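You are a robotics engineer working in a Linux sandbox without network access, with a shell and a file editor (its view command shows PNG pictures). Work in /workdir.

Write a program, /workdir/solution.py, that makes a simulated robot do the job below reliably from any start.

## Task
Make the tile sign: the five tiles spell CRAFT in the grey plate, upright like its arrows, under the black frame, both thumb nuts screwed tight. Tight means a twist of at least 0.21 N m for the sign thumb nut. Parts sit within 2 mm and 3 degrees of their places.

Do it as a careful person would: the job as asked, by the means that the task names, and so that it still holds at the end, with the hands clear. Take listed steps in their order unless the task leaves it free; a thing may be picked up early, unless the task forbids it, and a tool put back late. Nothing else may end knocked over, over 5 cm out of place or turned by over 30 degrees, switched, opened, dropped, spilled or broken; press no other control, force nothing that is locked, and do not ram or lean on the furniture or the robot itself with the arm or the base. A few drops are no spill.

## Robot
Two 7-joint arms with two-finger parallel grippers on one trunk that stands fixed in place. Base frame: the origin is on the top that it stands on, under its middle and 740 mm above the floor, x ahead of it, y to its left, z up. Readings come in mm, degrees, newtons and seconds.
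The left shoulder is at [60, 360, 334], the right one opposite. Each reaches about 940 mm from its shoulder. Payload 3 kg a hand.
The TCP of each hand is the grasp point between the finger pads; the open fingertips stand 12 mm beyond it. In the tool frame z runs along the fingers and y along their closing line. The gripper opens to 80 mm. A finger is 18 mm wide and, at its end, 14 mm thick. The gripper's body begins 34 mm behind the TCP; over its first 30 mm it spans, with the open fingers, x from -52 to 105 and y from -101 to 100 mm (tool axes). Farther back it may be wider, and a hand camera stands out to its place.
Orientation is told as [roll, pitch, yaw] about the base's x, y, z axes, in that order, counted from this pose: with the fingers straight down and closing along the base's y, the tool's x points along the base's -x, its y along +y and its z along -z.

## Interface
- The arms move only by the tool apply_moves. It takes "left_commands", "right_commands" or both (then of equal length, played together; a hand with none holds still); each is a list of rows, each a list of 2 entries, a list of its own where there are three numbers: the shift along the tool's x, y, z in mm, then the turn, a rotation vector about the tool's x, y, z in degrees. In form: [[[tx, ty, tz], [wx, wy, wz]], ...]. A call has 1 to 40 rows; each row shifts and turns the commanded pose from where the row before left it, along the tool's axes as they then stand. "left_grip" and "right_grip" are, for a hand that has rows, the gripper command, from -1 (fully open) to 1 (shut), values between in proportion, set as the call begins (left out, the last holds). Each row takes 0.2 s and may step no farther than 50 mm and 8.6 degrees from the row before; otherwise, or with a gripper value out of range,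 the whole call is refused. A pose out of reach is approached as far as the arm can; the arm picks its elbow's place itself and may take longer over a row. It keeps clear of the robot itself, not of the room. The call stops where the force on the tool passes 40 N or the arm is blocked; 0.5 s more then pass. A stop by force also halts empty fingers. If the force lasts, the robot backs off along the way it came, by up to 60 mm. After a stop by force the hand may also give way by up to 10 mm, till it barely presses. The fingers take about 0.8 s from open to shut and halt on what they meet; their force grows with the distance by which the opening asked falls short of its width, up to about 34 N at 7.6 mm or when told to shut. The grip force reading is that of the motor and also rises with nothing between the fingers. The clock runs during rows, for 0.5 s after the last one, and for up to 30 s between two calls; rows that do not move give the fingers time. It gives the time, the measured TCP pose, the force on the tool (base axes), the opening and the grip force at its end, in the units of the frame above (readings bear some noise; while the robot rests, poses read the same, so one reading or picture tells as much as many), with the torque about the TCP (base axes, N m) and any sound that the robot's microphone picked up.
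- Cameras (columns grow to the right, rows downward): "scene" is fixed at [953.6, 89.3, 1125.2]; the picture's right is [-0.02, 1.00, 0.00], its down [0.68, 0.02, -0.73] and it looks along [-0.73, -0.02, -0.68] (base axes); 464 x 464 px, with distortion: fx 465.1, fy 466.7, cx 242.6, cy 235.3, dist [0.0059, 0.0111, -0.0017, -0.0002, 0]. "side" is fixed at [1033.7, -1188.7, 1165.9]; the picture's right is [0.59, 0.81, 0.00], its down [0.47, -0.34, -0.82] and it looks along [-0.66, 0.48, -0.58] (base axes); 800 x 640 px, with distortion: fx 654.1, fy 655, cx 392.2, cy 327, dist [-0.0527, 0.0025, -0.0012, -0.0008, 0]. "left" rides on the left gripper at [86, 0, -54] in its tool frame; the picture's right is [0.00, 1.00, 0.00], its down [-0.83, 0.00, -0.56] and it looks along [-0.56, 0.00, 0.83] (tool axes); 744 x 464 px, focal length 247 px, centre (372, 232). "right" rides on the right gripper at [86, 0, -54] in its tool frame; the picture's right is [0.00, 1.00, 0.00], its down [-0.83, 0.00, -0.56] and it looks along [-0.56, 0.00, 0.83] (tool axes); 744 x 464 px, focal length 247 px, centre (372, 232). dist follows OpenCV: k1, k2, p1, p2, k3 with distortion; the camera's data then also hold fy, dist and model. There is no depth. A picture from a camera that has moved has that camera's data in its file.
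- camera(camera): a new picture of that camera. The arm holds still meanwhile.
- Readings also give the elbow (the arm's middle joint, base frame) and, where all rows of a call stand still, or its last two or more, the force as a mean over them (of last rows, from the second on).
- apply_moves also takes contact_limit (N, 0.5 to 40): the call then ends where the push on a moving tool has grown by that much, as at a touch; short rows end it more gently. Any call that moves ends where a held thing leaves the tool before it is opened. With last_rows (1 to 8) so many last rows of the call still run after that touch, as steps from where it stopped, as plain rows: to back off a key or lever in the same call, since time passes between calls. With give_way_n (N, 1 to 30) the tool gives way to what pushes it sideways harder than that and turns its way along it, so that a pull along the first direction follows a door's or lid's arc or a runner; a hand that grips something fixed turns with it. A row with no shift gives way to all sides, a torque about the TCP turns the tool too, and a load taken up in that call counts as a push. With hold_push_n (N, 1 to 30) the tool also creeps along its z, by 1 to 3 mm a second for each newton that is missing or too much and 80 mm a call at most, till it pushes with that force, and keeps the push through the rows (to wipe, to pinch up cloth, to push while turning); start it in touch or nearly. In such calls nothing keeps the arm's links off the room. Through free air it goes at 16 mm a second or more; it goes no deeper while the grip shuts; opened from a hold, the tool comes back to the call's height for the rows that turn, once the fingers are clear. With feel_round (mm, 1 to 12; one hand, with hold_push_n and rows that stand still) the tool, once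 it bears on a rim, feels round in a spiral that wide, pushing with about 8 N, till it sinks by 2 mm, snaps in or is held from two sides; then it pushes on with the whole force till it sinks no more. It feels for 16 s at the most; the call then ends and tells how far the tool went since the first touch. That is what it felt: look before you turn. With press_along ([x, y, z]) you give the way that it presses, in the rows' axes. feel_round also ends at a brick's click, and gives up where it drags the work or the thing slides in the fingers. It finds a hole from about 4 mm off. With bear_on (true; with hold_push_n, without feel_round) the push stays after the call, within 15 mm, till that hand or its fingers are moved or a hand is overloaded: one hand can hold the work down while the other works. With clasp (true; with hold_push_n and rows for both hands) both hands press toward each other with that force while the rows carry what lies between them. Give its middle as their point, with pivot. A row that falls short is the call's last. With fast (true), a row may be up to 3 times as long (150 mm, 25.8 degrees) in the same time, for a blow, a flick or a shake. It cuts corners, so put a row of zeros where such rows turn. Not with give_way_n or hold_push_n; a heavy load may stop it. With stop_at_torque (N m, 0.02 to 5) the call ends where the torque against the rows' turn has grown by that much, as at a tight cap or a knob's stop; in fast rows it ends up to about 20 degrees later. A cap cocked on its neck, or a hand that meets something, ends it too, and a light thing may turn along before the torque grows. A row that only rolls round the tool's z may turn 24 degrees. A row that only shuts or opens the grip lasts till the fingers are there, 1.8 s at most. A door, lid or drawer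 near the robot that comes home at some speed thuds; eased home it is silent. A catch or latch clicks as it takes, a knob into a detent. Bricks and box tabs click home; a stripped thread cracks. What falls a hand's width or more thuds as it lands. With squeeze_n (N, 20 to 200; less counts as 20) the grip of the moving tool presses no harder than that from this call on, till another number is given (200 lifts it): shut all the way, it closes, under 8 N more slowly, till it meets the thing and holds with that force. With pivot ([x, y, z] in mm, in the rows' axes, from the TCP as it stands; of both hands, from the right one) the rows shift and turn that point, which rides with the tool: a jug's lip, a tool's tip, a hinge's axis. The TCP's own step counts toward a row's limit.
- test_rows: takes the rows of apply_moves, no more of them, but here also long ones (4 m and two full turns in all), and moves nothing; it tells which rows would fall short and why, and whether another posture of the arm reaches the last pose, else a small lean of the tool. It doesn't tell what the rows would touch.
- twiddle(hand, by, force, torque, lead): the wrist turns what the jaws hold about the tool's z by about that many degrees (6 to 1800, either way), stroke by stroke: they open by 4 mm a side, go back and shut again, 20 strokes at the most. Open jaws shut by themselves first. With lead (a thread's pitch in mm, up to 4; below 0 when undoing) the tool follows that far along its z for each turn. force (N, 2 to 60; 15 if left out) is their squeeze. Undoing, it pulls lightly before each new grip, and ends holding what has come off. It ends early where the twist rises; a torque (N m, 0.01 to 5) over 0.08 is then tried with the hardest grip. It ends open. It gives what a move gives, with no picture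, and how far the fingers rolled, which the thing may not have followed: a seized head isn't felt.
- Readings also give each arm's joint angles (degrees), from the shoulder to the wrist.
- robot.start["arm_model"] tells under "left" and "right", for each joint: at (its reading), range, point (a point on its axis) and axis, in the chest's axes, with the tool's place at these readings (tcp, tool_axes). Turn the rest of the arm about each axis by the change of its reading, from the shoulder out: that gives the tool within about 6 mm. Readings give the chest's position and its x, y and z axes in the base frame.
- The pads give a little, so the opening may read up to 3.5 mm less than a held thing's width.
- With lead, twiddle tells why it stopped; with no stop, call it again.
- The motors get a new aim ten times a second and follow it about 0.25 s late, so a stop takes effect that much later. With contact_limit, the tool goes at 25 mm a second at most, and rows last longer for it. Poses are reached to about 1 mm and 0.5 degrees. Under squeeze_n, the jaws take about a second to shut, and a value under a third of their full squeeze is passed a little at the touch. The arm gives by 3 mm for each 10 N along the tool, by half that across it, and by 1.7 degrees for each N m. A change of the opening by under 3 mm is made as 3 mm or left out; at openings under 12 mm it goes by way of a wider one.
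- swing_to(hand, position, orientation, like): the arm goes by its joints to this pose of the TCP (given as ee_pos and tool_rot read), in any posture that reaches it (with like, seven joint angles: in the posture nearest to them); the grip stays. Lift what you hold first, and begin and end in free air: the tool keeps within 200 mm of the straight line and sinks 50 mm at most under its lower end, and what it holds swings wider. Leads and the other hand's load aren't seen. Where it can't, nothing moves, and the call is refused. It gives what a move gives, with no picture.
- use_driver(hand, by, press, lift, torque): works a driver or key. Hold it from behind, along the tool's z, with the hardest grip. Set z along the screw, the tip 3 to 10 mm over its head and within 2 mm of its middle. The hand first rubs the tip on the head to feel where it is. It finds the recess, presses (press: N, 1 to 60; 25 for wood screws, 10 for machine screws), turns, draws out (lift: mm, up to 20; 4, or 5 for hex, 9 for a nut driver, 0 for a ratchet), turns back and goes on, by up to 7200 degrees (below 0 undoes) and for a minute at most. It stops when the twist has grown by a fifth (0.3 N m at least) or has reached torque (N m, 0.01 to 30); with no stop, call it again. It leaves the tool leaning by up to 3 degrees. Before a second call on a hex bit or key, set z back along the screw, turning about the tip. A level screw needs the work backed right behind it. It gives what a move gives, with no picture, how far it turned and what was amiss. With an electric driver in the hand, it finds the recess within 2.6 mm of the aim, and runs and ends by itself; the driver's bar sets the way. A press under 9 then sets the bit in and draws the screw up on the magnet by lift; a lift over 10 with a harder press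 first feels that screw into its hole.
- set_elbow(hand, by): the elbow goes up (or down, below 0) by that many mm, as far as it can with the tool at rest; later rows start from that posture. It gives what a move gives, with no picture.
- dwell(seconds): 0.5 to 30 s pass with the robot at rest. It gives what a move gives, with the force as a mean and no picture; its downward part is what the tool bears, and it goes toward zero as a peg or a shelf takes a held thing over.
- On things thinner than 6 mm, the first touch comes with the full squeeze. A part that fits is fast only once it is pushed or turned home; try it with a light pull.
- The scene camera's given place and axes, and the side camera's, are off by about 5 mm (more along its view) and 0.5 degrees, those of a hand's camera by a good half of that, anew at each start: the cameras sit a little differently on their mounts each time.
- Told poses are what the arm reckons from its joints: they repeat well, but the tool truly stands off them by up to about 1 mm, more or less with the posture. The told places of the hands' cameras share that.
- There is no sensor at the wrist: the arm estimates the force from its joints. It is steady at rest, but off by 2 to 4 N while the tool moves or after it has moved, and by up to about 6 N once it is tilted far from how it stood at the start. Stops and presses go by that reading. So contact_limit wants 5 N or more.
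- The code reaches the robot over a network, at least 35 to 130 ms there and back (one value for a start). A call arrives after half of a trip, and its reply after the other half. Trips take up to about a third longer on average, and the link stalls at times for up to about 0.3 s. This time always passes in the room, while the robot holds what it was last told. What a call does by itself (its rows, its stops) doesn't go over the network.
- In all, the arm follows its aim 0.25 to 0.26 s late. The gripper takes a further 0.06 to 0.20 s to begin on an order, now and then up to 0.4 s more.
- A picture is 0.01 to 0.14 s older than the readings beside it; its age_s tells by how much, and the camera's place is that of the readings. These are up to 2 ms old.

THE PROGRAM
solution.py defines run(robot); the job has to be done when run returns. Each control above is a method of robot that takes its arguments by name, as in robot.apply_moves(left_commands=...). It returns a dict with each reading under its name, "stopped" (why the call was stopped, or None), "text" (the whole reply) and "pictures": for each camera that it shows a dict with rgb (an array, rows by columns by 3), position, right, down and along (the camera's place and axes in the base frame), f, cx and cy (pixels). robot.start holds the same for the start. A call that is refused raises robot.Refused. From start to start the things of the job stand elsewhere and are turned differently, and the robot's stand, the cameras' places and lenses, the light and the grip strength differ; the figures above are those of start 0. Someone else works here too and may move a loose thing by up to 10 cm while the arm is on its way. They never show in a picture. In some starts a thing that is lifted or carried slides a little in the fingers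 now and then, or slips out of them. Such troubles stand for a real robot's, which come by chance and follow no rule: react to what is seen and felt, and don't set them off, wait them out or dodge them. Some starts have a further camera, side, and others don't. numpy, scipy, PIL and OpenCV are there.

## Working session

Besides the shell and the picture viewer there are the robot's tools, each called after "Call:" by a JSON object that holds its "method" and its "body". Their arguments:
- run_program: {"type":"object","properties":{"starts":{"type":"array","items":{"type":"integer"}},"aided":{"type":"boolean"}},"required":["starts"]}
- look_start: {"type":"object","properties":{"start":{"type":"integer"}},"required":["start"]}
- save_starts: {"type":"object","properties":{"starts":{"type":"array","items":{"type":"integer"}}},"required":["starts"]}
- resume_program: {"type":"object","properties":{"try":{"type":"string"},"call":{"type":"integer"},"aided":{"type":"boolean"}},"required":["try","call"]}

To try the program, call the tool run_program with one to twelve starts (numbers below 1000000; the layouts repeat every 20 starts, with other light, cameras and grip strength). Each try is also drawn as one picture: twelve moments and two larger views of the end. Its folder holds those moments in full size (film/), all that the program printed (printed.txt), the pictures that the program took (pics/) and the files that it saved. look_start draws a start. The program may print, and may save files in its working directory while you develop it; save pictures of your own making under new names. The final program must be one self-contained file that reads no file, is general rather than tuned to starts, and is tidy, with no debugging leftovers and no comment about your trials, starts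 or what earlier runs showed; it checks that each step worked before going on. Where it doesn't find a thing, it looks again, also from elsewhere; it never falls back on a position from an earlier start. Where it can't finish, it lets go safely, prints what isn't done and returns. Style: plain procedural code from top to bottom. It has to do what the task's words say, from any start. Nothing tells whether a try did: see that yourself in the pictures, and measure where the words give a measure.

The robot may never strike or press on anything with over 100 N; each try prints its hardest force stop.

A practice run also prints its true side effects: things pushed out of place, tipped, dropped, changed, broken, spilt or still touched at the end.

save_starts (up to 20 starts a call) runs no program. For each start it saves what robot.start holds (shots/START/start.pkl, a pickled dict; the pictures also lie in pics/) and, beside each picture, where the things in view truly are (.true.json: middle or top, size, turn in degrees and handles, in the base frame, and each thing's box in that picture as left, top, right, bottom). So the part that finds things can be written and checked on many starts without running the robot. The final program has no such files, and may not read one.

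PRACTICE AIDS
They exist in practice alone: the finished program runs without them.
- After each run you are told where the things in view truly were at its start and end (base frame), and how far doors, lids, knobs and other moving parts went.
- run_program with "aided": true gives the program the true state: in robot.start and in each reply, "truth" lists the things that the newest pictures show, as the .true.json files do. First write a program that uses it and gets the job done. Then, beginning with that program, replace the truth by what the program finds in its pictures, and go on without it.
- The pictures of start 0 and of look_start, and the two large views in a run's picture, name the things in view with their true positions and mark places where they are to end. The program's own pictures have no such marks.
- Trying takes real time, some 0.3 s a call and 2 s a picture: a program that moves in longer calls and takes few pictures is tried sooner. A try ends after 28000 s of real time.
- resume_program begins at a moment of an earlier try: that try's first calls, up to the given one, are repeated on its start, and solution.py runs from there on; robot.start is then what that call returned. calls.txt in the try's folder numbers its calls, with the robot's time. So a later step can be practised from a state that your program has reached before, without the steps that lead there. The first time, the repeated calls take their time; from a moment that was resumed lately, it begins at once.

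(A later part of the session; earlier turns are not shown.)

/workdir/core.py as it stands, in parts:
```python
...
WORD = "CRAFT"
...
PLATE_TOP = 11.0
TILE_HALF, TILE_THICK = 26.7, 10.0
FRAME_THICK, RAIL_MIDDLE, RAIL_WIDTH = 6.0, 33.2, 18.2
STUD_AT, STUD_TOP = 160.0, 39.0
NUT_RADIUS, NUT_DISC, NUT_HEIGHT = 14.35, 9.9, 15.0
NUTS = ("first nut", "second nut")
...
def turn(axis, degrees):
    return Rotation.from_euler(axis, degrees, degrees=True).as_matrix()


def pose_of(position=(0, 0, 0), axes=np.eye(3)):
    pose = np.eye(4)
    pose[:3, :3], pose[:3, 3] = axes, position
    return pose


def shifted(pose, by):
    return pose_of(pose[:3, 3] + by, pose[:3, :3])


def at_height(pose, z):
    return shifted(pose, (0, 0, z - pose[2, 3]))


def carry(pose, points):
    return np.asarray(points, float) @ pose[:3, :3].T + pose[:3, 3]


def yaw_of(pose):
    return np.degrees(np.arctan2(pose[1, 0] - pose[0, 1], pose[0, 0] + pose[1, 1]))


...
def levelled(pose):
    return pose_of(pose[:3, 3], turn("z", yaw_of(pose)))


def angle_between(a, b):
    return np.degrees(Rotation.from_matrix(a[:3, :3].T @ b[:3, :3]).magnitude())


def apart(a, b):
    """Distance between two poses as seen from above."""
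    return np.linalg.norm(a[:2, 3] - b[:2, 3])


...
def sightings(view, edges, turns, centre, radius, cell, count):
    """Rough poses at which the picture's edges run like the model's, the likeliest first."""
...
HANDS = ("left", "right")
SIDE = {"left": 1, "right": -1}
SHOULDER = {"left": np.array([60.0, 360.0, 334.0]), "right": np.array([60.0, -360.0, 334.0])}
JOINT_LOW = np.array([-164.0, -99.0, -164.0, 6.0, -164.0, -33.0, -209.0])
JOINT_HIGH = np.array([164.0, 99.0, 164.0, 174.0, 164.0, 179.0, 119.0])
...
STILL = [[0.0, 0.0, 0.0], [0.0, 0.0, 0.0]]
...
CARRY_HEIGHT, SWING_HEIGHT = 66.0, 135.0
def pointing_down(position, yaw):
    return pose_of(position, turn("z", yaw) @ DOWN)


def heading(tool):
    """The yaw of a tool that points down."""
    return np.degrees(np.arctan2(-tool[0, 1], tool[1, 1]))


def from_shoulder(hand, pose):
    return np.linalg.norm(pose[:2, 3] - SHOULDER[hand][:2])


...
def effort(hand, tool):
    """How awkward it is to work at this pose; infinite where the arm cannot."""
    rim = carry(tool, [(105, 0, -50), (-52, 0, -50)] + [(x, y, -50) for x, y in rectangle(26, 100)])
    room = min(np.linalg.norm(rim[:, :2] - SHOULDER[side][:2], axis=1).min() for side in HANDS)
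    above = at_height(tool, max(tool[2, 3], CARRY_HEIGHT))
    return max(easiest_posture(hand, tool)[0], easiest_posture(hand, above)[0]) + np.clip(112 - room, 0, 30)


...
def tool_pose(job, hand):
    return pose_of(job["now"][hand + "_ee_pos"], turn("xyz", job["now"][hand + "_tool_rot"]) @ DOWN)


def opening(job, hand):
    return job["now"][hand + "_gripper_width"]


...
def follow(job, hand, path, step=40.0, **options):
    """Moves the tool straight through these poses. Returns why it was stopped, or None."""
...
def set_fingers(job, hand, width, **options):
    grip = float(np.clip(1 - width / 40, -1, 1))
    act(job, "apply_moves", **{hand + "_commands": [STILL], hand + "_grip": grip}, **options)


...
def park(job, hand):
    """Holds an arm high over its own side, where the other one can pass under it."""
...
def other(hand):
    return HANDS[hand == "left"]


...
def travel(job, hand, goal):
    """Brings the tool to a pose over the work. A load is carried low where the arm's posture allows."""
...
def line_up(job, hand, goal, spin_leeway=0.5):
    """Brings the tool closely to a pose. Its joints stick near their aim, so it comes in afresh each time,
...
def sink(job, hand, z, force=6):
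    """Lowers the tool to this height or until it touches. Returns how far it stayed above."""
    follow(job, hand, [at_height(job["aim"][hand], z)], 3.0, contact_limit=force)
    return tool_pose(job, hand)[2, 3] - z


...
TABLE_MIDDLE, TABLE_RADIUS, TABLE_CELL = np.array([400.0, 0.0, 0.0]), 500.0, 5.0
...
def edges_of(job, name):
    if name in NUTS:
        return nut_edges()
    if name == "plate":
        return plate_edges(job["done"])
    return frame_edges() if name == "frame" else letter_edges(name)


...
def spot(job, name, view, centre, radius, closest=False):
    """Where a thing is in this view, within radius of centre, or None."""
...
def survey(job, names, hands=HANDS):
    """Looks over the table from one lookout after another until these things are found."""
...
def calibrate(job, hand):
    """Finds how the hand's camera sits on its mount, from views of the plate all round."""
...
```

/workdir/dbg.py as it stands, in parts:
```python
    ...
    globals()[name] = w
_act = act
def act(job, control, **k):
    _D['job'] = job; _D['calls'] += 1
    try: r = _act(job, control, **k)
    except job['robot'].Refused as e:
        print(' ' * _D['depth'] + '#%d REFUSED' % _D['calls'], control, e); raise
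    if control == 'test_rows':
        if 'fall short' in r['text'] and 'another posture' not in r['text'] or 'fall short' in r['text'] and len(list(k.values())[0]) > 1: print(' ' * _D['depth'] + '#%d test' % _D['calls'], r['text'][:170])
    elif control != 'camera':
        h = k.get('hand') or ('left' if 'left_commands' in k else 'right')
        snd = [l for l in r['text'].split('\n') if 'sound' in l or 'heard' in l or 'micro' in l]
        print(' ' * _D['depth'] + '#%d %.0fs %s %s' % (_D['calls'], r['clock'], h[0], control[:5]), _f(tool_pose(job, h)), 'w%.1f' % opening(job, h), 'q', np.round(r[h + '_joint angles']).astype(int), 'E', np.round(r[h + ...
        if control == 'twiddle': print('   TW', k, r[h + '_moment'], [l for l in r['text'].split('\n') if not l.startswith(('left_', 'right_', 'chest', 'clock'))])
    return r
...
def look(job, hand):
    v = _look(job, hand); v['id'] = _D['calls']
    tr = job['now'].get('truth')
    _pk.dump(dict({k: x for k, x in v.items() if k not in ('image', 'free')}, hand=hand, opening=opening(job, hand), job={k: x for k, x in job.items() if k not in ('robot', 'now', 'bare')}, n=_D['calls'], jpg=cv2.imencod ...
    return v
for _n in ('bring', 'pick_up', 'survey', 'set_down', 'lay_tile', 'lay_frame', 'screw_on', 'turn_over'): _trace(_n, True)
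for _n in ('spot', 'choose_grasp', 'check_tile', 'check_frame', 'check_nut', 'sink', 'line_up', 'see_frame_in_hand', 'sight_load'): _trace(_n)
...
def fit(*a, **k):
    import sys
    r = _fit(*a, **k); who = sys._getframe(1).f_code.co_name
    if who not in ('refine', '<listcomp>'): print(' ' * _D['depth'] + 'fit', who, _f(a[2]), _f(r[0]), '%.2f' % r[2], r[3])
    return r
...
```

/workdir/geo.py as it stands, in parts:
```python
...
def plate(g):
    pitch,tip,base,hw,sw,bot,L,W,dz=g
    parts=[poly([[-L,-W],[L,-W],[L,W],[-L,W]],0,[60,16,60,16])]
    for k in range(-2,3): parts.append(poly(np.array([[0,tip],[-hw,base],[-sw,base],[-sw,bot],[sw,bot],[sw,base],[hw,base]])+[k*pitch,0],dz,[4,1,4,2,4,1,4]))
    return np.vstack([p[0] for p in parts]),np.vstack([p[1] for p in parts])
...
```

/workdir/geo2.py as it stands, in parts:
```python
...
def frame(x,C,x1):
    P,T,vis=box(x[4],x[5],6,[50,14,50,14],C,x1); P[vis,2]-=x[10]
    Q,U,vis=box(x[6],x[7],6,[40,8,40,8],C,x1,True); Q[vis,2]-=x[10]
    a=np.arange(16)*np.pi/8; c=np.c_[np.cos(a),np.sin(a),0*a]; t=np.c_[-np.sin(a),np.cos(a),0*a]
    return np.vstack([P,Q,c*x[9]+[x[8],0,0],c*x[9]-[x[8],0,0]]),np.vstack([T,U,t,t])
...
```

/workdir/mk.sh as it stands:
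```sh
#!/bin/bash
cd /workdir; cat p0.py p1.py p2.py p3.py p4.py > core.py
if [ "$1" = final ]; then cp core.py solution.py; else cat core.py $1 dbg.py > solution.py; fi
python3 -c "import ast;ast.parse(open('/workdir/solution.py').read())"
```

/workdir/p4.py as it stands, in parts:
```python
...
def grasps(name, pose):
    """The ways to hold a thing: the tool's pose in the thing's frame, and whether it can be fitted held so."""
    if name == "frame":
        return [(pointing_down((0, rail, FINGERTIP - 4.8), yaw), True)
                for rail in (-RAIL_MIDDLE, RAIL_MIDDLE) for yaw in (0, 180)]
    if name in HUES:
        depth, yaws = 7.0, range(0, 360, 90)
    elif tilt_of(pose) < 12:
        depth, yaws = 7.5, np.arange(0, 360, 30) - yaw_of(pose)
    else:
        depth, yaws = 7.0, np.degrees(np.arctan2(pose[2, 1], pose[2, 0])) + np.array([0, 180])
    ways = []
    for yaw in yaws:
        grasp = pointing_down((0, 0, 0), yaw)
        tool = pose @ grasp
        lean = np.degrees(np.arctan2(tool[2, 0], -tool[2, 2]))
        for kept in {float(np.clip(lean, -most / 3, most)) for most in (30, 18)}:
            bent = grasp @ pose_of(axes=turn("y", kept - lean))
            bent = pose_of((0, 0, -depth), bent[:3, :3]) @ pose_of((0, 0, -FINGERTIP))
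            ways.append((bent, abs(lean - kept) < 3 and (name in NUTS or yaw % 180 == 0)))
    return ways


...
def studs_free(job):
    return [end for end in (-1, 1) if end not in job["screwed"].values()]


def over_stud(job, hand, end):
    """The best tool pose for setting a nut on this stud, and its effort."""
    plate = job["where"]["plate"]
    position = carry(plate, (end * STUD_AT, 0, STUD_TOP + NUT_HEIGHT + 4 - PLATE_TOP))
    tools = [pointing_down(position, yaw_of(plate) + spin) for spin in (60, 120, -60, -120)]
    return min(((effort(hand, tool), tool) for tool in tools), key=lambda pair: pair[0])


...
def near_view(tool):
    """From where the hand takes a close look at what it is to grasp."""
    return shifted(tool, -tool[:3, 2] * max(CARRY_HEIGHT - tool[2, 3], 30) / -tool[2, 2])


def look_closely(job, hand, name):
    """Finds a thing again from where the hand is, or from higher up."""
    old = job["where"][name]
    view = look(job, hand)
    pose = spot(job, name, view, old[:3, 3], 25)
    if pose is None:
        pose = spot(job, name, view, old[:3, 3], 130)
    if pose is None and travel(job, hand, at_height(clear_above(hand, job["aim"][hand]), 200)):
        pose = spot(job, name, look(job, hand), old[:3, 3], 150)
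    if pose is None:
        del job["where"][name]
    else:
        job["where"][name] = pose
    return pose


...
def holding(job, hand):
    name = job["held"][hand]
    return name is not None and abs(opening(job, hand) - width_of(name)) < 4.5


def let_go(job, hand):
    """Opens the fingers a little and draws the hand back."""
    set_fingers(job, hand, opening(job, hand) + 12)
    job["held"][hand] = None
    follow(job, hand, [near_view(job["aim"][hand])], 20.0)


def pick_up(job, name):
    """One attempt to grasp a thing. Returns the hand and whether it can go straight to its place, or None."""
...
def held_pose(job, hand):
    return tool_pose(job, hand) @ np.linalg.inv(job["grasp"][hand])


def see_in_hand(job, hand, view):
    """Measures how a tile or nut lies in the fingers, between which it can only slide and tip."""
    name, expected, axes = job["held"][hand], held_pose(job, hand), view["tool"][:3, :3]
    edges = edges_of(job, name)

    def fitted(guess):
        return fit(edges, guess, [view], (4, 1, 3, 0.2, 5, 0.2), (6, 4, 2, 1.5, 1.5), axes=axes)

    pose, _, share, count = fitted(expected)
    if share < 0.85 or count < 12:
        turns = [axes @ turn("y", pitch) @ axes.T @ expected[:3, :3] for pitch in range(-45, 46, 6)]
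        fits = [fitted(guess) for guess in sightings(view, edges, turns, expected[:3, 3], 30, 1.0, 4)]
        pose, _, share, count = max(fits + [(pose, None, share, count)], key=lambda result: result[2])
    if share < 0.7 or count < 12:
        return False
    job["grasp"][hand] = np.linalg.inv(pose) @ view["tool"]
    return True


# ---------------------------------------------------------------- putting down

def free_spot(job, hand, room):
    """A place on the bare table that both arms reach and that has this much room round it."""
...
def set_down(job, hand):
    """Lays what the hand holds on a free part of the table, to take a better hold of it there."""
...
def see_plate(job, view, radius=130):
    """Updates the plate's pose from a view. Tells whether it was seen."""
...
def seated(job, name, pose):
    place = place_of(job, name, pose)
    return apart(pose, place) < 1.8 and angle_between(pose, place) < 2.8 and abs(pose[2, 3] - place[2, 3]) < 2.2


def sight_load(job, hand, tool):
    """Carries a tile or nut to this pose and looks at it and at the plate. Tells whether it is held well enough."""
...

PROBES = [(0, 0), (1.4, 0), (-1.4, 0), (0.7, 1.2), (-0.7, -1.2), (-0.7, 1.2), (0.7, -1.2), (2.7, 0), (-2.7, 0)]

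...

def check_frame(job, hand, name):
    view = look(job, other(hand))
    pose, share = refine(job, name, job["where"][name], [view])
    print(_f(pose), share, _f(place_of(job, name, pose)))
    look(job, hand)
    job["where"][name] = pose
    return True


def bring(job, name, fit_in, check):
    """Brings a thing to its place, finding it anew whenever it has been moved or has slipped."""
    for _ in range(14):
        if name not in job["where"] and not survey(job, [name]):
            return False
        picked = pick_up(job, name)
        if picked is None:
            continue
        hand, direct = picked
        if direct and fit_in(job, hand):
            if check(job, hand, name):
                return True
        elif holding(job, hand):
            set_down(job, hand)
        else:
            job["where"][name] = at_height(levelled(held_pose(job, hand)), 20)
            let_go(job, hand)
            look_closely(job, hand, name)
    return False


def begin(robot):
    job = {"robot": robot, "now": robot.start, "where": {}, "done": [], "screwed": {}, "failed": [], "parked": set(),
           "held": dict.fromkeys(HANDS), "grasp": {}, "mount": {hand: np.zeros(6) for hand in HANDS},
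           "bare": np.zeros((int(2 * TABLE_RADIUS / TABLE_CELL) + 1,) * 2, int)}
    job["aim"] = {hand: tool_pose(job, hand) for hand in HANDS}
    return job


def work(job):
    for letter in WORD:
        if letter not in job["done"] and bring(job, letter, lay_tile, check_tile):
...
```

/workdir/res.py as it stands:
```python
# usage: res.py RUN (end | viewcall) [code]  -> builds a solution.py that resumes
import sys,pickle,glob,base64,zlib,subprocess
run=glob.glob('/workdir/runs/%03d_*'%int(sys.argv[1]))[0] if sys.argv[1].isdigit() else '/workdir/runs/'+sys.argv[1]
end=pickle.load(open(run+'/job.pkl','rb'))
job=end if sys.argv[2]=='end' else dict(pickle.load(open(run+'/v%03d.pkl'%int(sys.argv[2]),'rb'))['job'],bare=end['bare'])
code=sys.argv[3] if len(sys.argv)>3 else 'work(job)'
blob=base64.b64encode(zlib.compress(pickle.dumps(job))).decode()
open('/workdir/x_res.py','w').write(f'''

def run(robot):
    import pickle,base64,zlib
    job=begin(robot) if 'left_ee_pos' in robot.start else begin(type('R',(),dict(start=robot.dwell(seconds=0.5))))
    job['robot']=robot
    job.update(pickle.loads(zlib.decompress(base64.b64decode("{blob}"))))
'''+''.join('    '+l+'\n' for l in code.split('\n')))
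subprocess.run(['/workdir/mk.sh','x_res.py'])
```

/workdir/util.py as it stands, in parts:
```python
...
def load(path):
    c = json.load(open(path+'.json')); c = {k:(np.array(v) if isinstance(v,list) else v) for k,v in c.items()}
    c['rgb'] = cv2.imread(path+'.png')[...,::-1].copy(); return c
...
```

```bash
cd /workdir && cp p4.py p4_old.py && python3 - <<'EOF'
s=open('p4.py').read()

# in-hand measurement: square unless clearly tipped
old=s[s.index('def see_in_hand'):s.index('# ---------------------------------------------------------------- putting down')]
new='''def see_in_hand(job, hand, view):
    """Measures how a tile or nut lies in the fingers, between which it can only slide and tip."""
    name, expected, axes = job["held"][hand], held_pose(job, hand), view["tool"][:3, :3]
    edges = edges_of(job, name)

    def fitted(guess, tip):
        return fit(edges, guess, [view], (4, 1, 3, 0.2, tip, 0.2), (6, 4, 2, 1.5, 1.5), axes=axes)

    pose, _, share, count = fitted(expected, 5)
    if share < 0.85 or count < 12:
        turns = [axes @ turn("y", pitch) @ axes.T @ expected[:3, :3] for pitch in range(-45, 46, 6)]
        fits = [fitted(guess, 5) for guess in sightings(view, edges, turns, expected[:3, 3], 30, 1.0, 4)]
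        pose, _, share, count = max(fits + [(pose, None, share, count)], key=lambda result: result[2])
    if share < 0.7 or count < 12:
        return False
    if name in NUTS and angle_between(pose, expected) < 5:
        pose = fitted(pose_of(pose[:3, 3], expected[:3, :3]), 0.2)[0]
    job["grasp"][hand] = np.linalg.inv(pose) @ view["tool"]
    return True


'''
s=s.replace(old,new)

s=s.replace('''def look_closely(job, hand, name):''','''def across(hand, pose):
    """From where the hand sees all of the plate or the frame."""
    return min((pointing_down((*pose[:2, 3], SWING_HEIGHT), yaw_of(pose) + spin) for spin in (90, -90)),
               key=lambda tool: effort(hand, tool))


def look_closely(job, hand, name):''')
s=s.replace('''    if name == "frame":
        across = min((pointing_down((*old[:2, 3], SWING_HEIGHT), yaw_of(old) + spin) for spin in (90, -90)),
                     key=lambda tool: effort(hand, tool))
        arrived = travel(job, hand, across)
    else:
        arrived = travel(job, hand, near_view(old @ grasp))
''','''    arrived = travel(job, hand, across(hand, old) if name == "frame" else near_view(old @ grasp))
''')
s=s[:s.index('PROBES = ')]
s+='''def check_frame(job, hand, name):
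    park(job, other(hand))
    if not travel(job, hand, across(hand, job["where"]["plate"])):
        return False
    view = look(job, hand)
    pose = spot(job, name, view, job["where"][name][:3, 3], 25)
    if pose is None:
        return False
    job["where"][name] = pose
    return see_plate(dict(job, done=job["done"] + [name]), view) and seated(job, name, pose)


# ---------------------------------------------------------------- the nuts

PROBES = [(0, 0), (1.4, 0), (-1.4, 0), (0.7, 1.2), (-0.7, -1.2), (-0.7, 1.2), (0.7, -1.2), (2.7, 0), (-2.7, 0)]
NUT_SEATED = PLATE_TOP + TILE_THICK + FRAME_THICK + NUT_HEIGHT
NUT_VIEW_HEIGHT, NUT_OPENING, STROKE, LEAD, TIGHT = 78.0, 41.0, 240.0, 1.0, 0.21


def stud_tip(job, end):
    return job["where"]["plate"] @ pose_of((end * STUD_AT, 0, STUD_TOP - PLATE_TOP))


def set_nut(job, hand):
    """Carries the held nut over a free stud, feels it onto the stud and lets go. Tells whether it came so far."""
    name = job["held"][hand]
    end = min(studs_free(job), key=lambda end: over_stud(job, hand, end)[0])
    for _ in range(4):
        planned = over_stud(job, hand, end)[1]
        if not sight_load(job, hand, planned):
            return False
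        goal = pose_of(stud_tip(job, end)[:3, 3] + (0, 0, NUT_HEIGHT), levelled(held_pose(job, hand))[:3, :3])
        goal = goal @ job["grasp"][hand]
        if apart(goal, planned) > 10 or job["aim"][hand][2, 3] > 100:
            continue
        for x, y in PROBES:
            line_up(job, hand, goal @ pose_of((x, y, -3.5)))
            short = sink(job, hand, goal[2, 3] - 9)
            if not holding(job, hand):
                return False
            if short < 5.5:
                job["where"][name] = held_pose(job, hand)
                let_go(job, hand)
                return True
    return False


def check_nut(job, hand, name):
    """Tells whether the nut is on a stud, and notes on which."""
    pose = look_closely(job, hand, name)
    for end in studs_free(job) if pose is not None else ():
        if apart(pose, stud_tip(job, end)) < 5 and NUT_SEATED - 2 < pose[2, 3] < STUD_TOP + NUT_HEIGHT - 3:
            job["screwed"][name] = end
    return name in job["screwed"]


def mid_stroke(hand, nut):
    """The tool over a nut with the arm's last joint in the middle of its range."""
    bearing = np.degrees(np.arctan2(*(nut[1::-1, 3] - SHOULDER[hand][1::-1])))
    return pointing_down((*nut[:2, 3], NUT_VIEW_HEIGHT), bearing + SIDE[hand] * (JOINT_LOW[6] + JOINT_HIGH[6]) / 2)


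def roll(job, hand, width, turns, step, descent=0.0, **options):
    """Sets the fingers, then turns the tool about its own axis, clockwise above 0. Returns why it stopped, or None."""
    rows = [STILL, [[0.0, 0.0, descent], [0.0, 0.0, 0.0]]]
    for by in turns:
        count = int(np.ceil(abs(by) / step))
        rows += [[[0.0, 0.0, 0.0], [0.0, 0.0, by / count]]] * count
    stopped = act(job, "apply_moves", **{hand + "_commands": rows, hand + "_grip": 1 - width / 40}, **options)["stopped"]
    aim = job["aim"][hand]
    job["aim"][hand] = pointing_down(aim[:3, 3] - (0, 0, descent),
                                     heading(tool_pose(job, hand)) if stopped else heading(aim) - sum(turns))
    return stopped


def screw_down(job, hand, start):
    """Turns the nut between the fingers stroke by stroke. Once it bears the twist asked for, it is turned on
    slowly, as far as the pads' hold takes it. Tells whether it did bear that twist."""
    needed = (job["aim"][hand][2, 3] - NUT_SEATED - 2) / LEAD * 360 / STROKE

    def wind_back():
        roll(job, hand, NUT_OPENING, [-((start - heading(job["aim"][hand]) + 30) % 360 - 30) - 4, 4], 24)

    for stroke in range(int(needed) + 6):
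        wind_back()
        descent = float(np.clip(job["aim"][hand][2, 3] - NUT_SEATED - 2, 0, LEAD * STROKE / 360))
        stopped = roll(job, hand, 0, [STROKE], 24, descent, stop_at_torque=TIGHT + 0.04)
        if abs(opening(job, hand) - 2 * NUT_RADIUS) > 4.5:
            return False
        if stopped or stroke > needed:
            wind_back()
            if "torque" in (roll(job, hand, 0, [60], 3, stop_at_torque=TIGHT) or ""):
                roll(job, hand, 0, [100], 5)
                return True
    return False


def tighten(job, name):
    """Screws down a nut that is on its stud. Tells whether it is tight and sits on the frame."""
    nut = job["where"].get(name, stud_tip(job, job["screwed"][name]))
    hand = min(HANDS, key=lambda hand: effort(hand, mid_stroke(hand, nut)) + 0.3 * (hand in job["parked"])
               + max(430 - from_shoulder(hand, nut), 0) / 20)
    park(job, other(hand))
    set_fingers(job, hand, NUT_OPENING)
    job["where"][name] = nut
    if not travel(job, hand, mid_stroke(hand, nut)):
        return False
    nut = look_closely(job, hand, name)
    if nut is None or not travel(job, hand, mid_stroke(hand, nut)):
        return False
    grip = at_height(job["aim"][hand], max(nut[2, 3], NUT_SEATED) + 2)
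    line_up(job, hand, shifted(grip, (0, 0, 13)))
    tight = sink(job, hand, grip[2, 3]) < 2 and screw_down(job, hand, heading(grip) + STROKE / 2)
    set_fingers(job, hand, NUT_OPENING)
    follow(job, hand, [at_height(job["aim"][hand], NUT_VIEW_HEIGHT)], 20.0)
    nut = look_closely(job, hand, name)
    return tight and nut is not None and abs(nut[2, 3] - NUT_SEATED) < 1.6


# ---------------------------------------------------------------- the job

def bring(job, name, fit_in, check):
    """Brings a thing to its place, finding it anew whenever it has been moved or has slipped."""
    for _ in range(14):
        if name not in job["where"] and not survey(job, [name]):
            return False
        picked = pick_up(job, name)
        if picked is None:
            continue
        hand, direct = picked
        if direct and fit_in(job, hand):
            if check(job, hand, name):
                return True
        elif holding(job, hand):
            set_down(job, hand)
        else:
            job["where"][name] = at_height(levelled(held_pose(job, hand)), 20)
            let_go(job, hand)
            look_closely(job, hand, name)
    return False


def begin(robot):
    job = {"robot": robot, "now": robot.start, "where": {}, "done": [], "screwed": {}, "failed": [], "parked": set(),
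           "held": dict.fromkeys(HANDS), "grasp": {}, "mount": {hand: np.zeros(6) for hand in HANDS},
           "bare": np.zeros((int(2 * TABLE_RADIUS / TABLE_CELL) + 1,) * 2, int)}
    job["aim"] = {hand: tool_pose(job, hand) for hand in HANDS}
    return job


def get_ready(job):
    """Finds the parts and calibrates both hand cameras on the plate."""
    survey(job, ["plate", "frame", *WORD, *NUTS])
    for hand in HANDS:
        if not any(("plate" in job["where"] and not again or survey(job, ["plate"])) and calibrate(job, hand)
                   for again in range(3)):
            return False
    return True


def assemble(job):
    for name in [*WORD, "frame", *NUTS]:
        if name in job["done"]:
            continue
        if name in NUTS:
            done = bring(job, name, set_nut, check_nut) and any(tighten(job, name) for _ in range(3))
        elif name == "frame":
            done = bring(job, name, lay_frame, check_frame)
        else:
            done = bring(job, name, lay_tile, check_tile)
        if not done:
            return
        job["done"].append(name)


def run(robot):
    job = begin(robot)
    try:
        if get_ready(job):
            assemble(job)
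    except robot.Refused as refusal:
        print("A call was refused:", refusal)
    for hand in HANDS:
        if holding(job, hand):
            set_down(job, hand)
    for hand in HANDS:
        park(job, hand)
    left = [name for name in [*WORD, "frame", *NUTS] if name not in job["done"]]
    print("Not done: " + ", ".join(left) if left else "The sign is made.")
'''
s=s.replace('''    position = carry(plate, (end * STUD_AT, 0, STUD_TOP + NUT_HEIGHT + 4 - PLATE_TOP))
    tools = [pointing_down(position, yaw_of(plate) + spin) for spin in (60, 120, -60, -120)]''','''    position = (*stud_tip(job, end)[:2, 3], NUT_VIEW_HEIGHT)
    tools = [pointing_down(position, yaw_of(plate) + spin) for spin in (60, 120, -60, -120)]''')
open('p4.py','w').write(s)
d=open('dbg.py').read()
d=d.replace("'screw_on', 'turn_over'","'set_nut', 'tighten', 'screw_down', 'turn_over'")
d=d.replace("'F', r[h + '_ft_force'],","'F', r[h + '_ft_force'], 'M%.2f' % r[h + '_moment'][2], 'G%.0f' % r[h + '_gripper_force'], _tn(r) if 'stop_at_torque' in k or k.get(h + '_grip') == 1 else '',")
d=d.replace("_act = act\n","def _tn(r): return [(x['centre'][2], x['yaw']) for x in r.get('truth') or [] if 'nut' in x['name'] and x['centre'][2] > 28]\n_act = act\n")
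open('dbg.py','w').write(d)
EOF
python3 res.py 8 end 'job["done"]=list("CRAFT")
assemble(job)'; ./lg 008 | tail -5; tail -2 runs/008*/calls.txt; python3 - <<'EOF'
import pickle
j=pickle.load(open('/workdir/runs/008_start8/job.pkl','rb'))
print({k:v for k,v in j.items() if k not in('bare','where','aim','grasp')})
EOF
```

```text
  see_plate  v205 = True P[260.1 -76.2 10.9|-93.0 t0.0]
 check_tile  left T = True 
bring  = True 
CRAFT
END CRAFT {} 205 calls 320 s
204 256.6 s apply_moves
205 256.7 s camera
{'done': 'CRAFT', 'screwed': {}, 'failed': [], 'parked': {'right'}, 'held': {'left': None, 'right': None}, 'lag': {'right': (array([ 0.29530351, -0.38310175,  0.        ]), np.float64(-0.057271321574503986)), 'left': (array([0.75337035, 0.30268568, 0.        ]), np.float64(0.10309670270839888))}, 'mount': {'left': array([ 3.79109601, -0.47209819,  3.58524005,  0.11036019, -0.14655414,
        0.26236828]), 'right': array([ 0.19057872, -0.63902279,  3.33772735,  0.11895229,  0.01283185,
       -0.11958812])}}
```

Call:
{"method": "resume_program", "body": {"try": "008_start8", "call": 204, "aided": true}}

```text
start 8: the program ran to its end; ended at 598 s after 210 calls; force stops 0; side effects: none; picture: runs/020_start8/film.png
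truly, at the start (base frame, mm): sign plate middle [251.0, -74.0, 19.0], turned -96.0 degrees; purple letter tile middle [392.0, 194.0, 20.0], turned -81.0 degrees; green letter tile middle [378.0, 283.0, 20.0], turned 9.0 degrees; yellow letter tile middle [303.0, 180.0, 20.0], turned -81.0 degrees; red letter tile middle [365.0, -341.0, 20.0], turned 179.0 degrees; blue letter tile middle [363.0, -431.0, 20.0], turned -91.0 degrees; sign frame middle [408.0, -77.0, 23.0], turned -83.0 degrees; sign thumb nut middle [281.0, 295.0, 16.0], turned 49.0 degrees; sign thumb nut middle [291.0, -377.0, 16.0], turned 41.0 degrees; frame rest board middle [408.0, -77.0, 10.0], turned -83.0 degrees; right tile board middle [319.0, -385.0, 8.0], turned -91.0 degrees; left tile board middle [340.0, 231.0, 8.0], turned -81.0 degrees; first print browser page middle [363.0, -792.0, 553.0], turned to -44.0 degrees (shut -55.0, open 55.0)
truly, at the end (base frame, mm): sign plate middle [261.0, -72.0, 19.0], turned -93.0 degrees; purple letter tile middle [254.0, -188.0, 16.0], turned -94.0 degrees; green letter tile middle [261.0, -72.0, 16.0], turned -93.0 degrees; yellow letter tile middle [264.0, -15.0, 16.0], turned -93.0 degrees; red letter tile middle [267.0, 43.0, 16.0], turned -93.0 degrees; blue letter tile middle [257.0, -131.0, 16.0], turned -93.0 degrees; sign frame middle [260.0, -72.0, 24.0], turned -93.0 degrees; sign thumb nut middle [270.0, 87.0, 34.0], turned -52.0 degrees; sign thumb nut middle [251.0, -232.0, 34.0], turned -7.0 degrees; right tile board middle [319.0, -385.0, 8.0], turned -91.0 degrees; frame rest board middle [408.0, -77.0, 10.0], turned -83.0 degrees; first print browser page middle [363.0, -792.0, 553.0], turned to -44.0 degrees (shut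 -55.0, open 55.0)
truly, parts that move: first print browser page turns from -55 (shut) to 55 (open) degrees: -44 at the start, -44 to -44 on the way, -44 at the end
                                                                                                                                                                                         
                                                                                                                                                                                                        
                                                                                                                                                                                                        
                                                                                                                                                                                                        
                                                                                                                                                                                                        
                                                                                                                                                                                                        
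                                                                                                                                                                                                        
                                                                                                                                                                                                        
                                                                                                                                                                                                        
                                                                                                                                                                                                        
                                                                                                                                                                                                        
                                                                                                                                                                                                        
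END ['C', 'R', 'A', 'F', 'T', 'frame', 'first nut'] {'first nut': -1, 'second nut': 1} 210 calls 510 s
```

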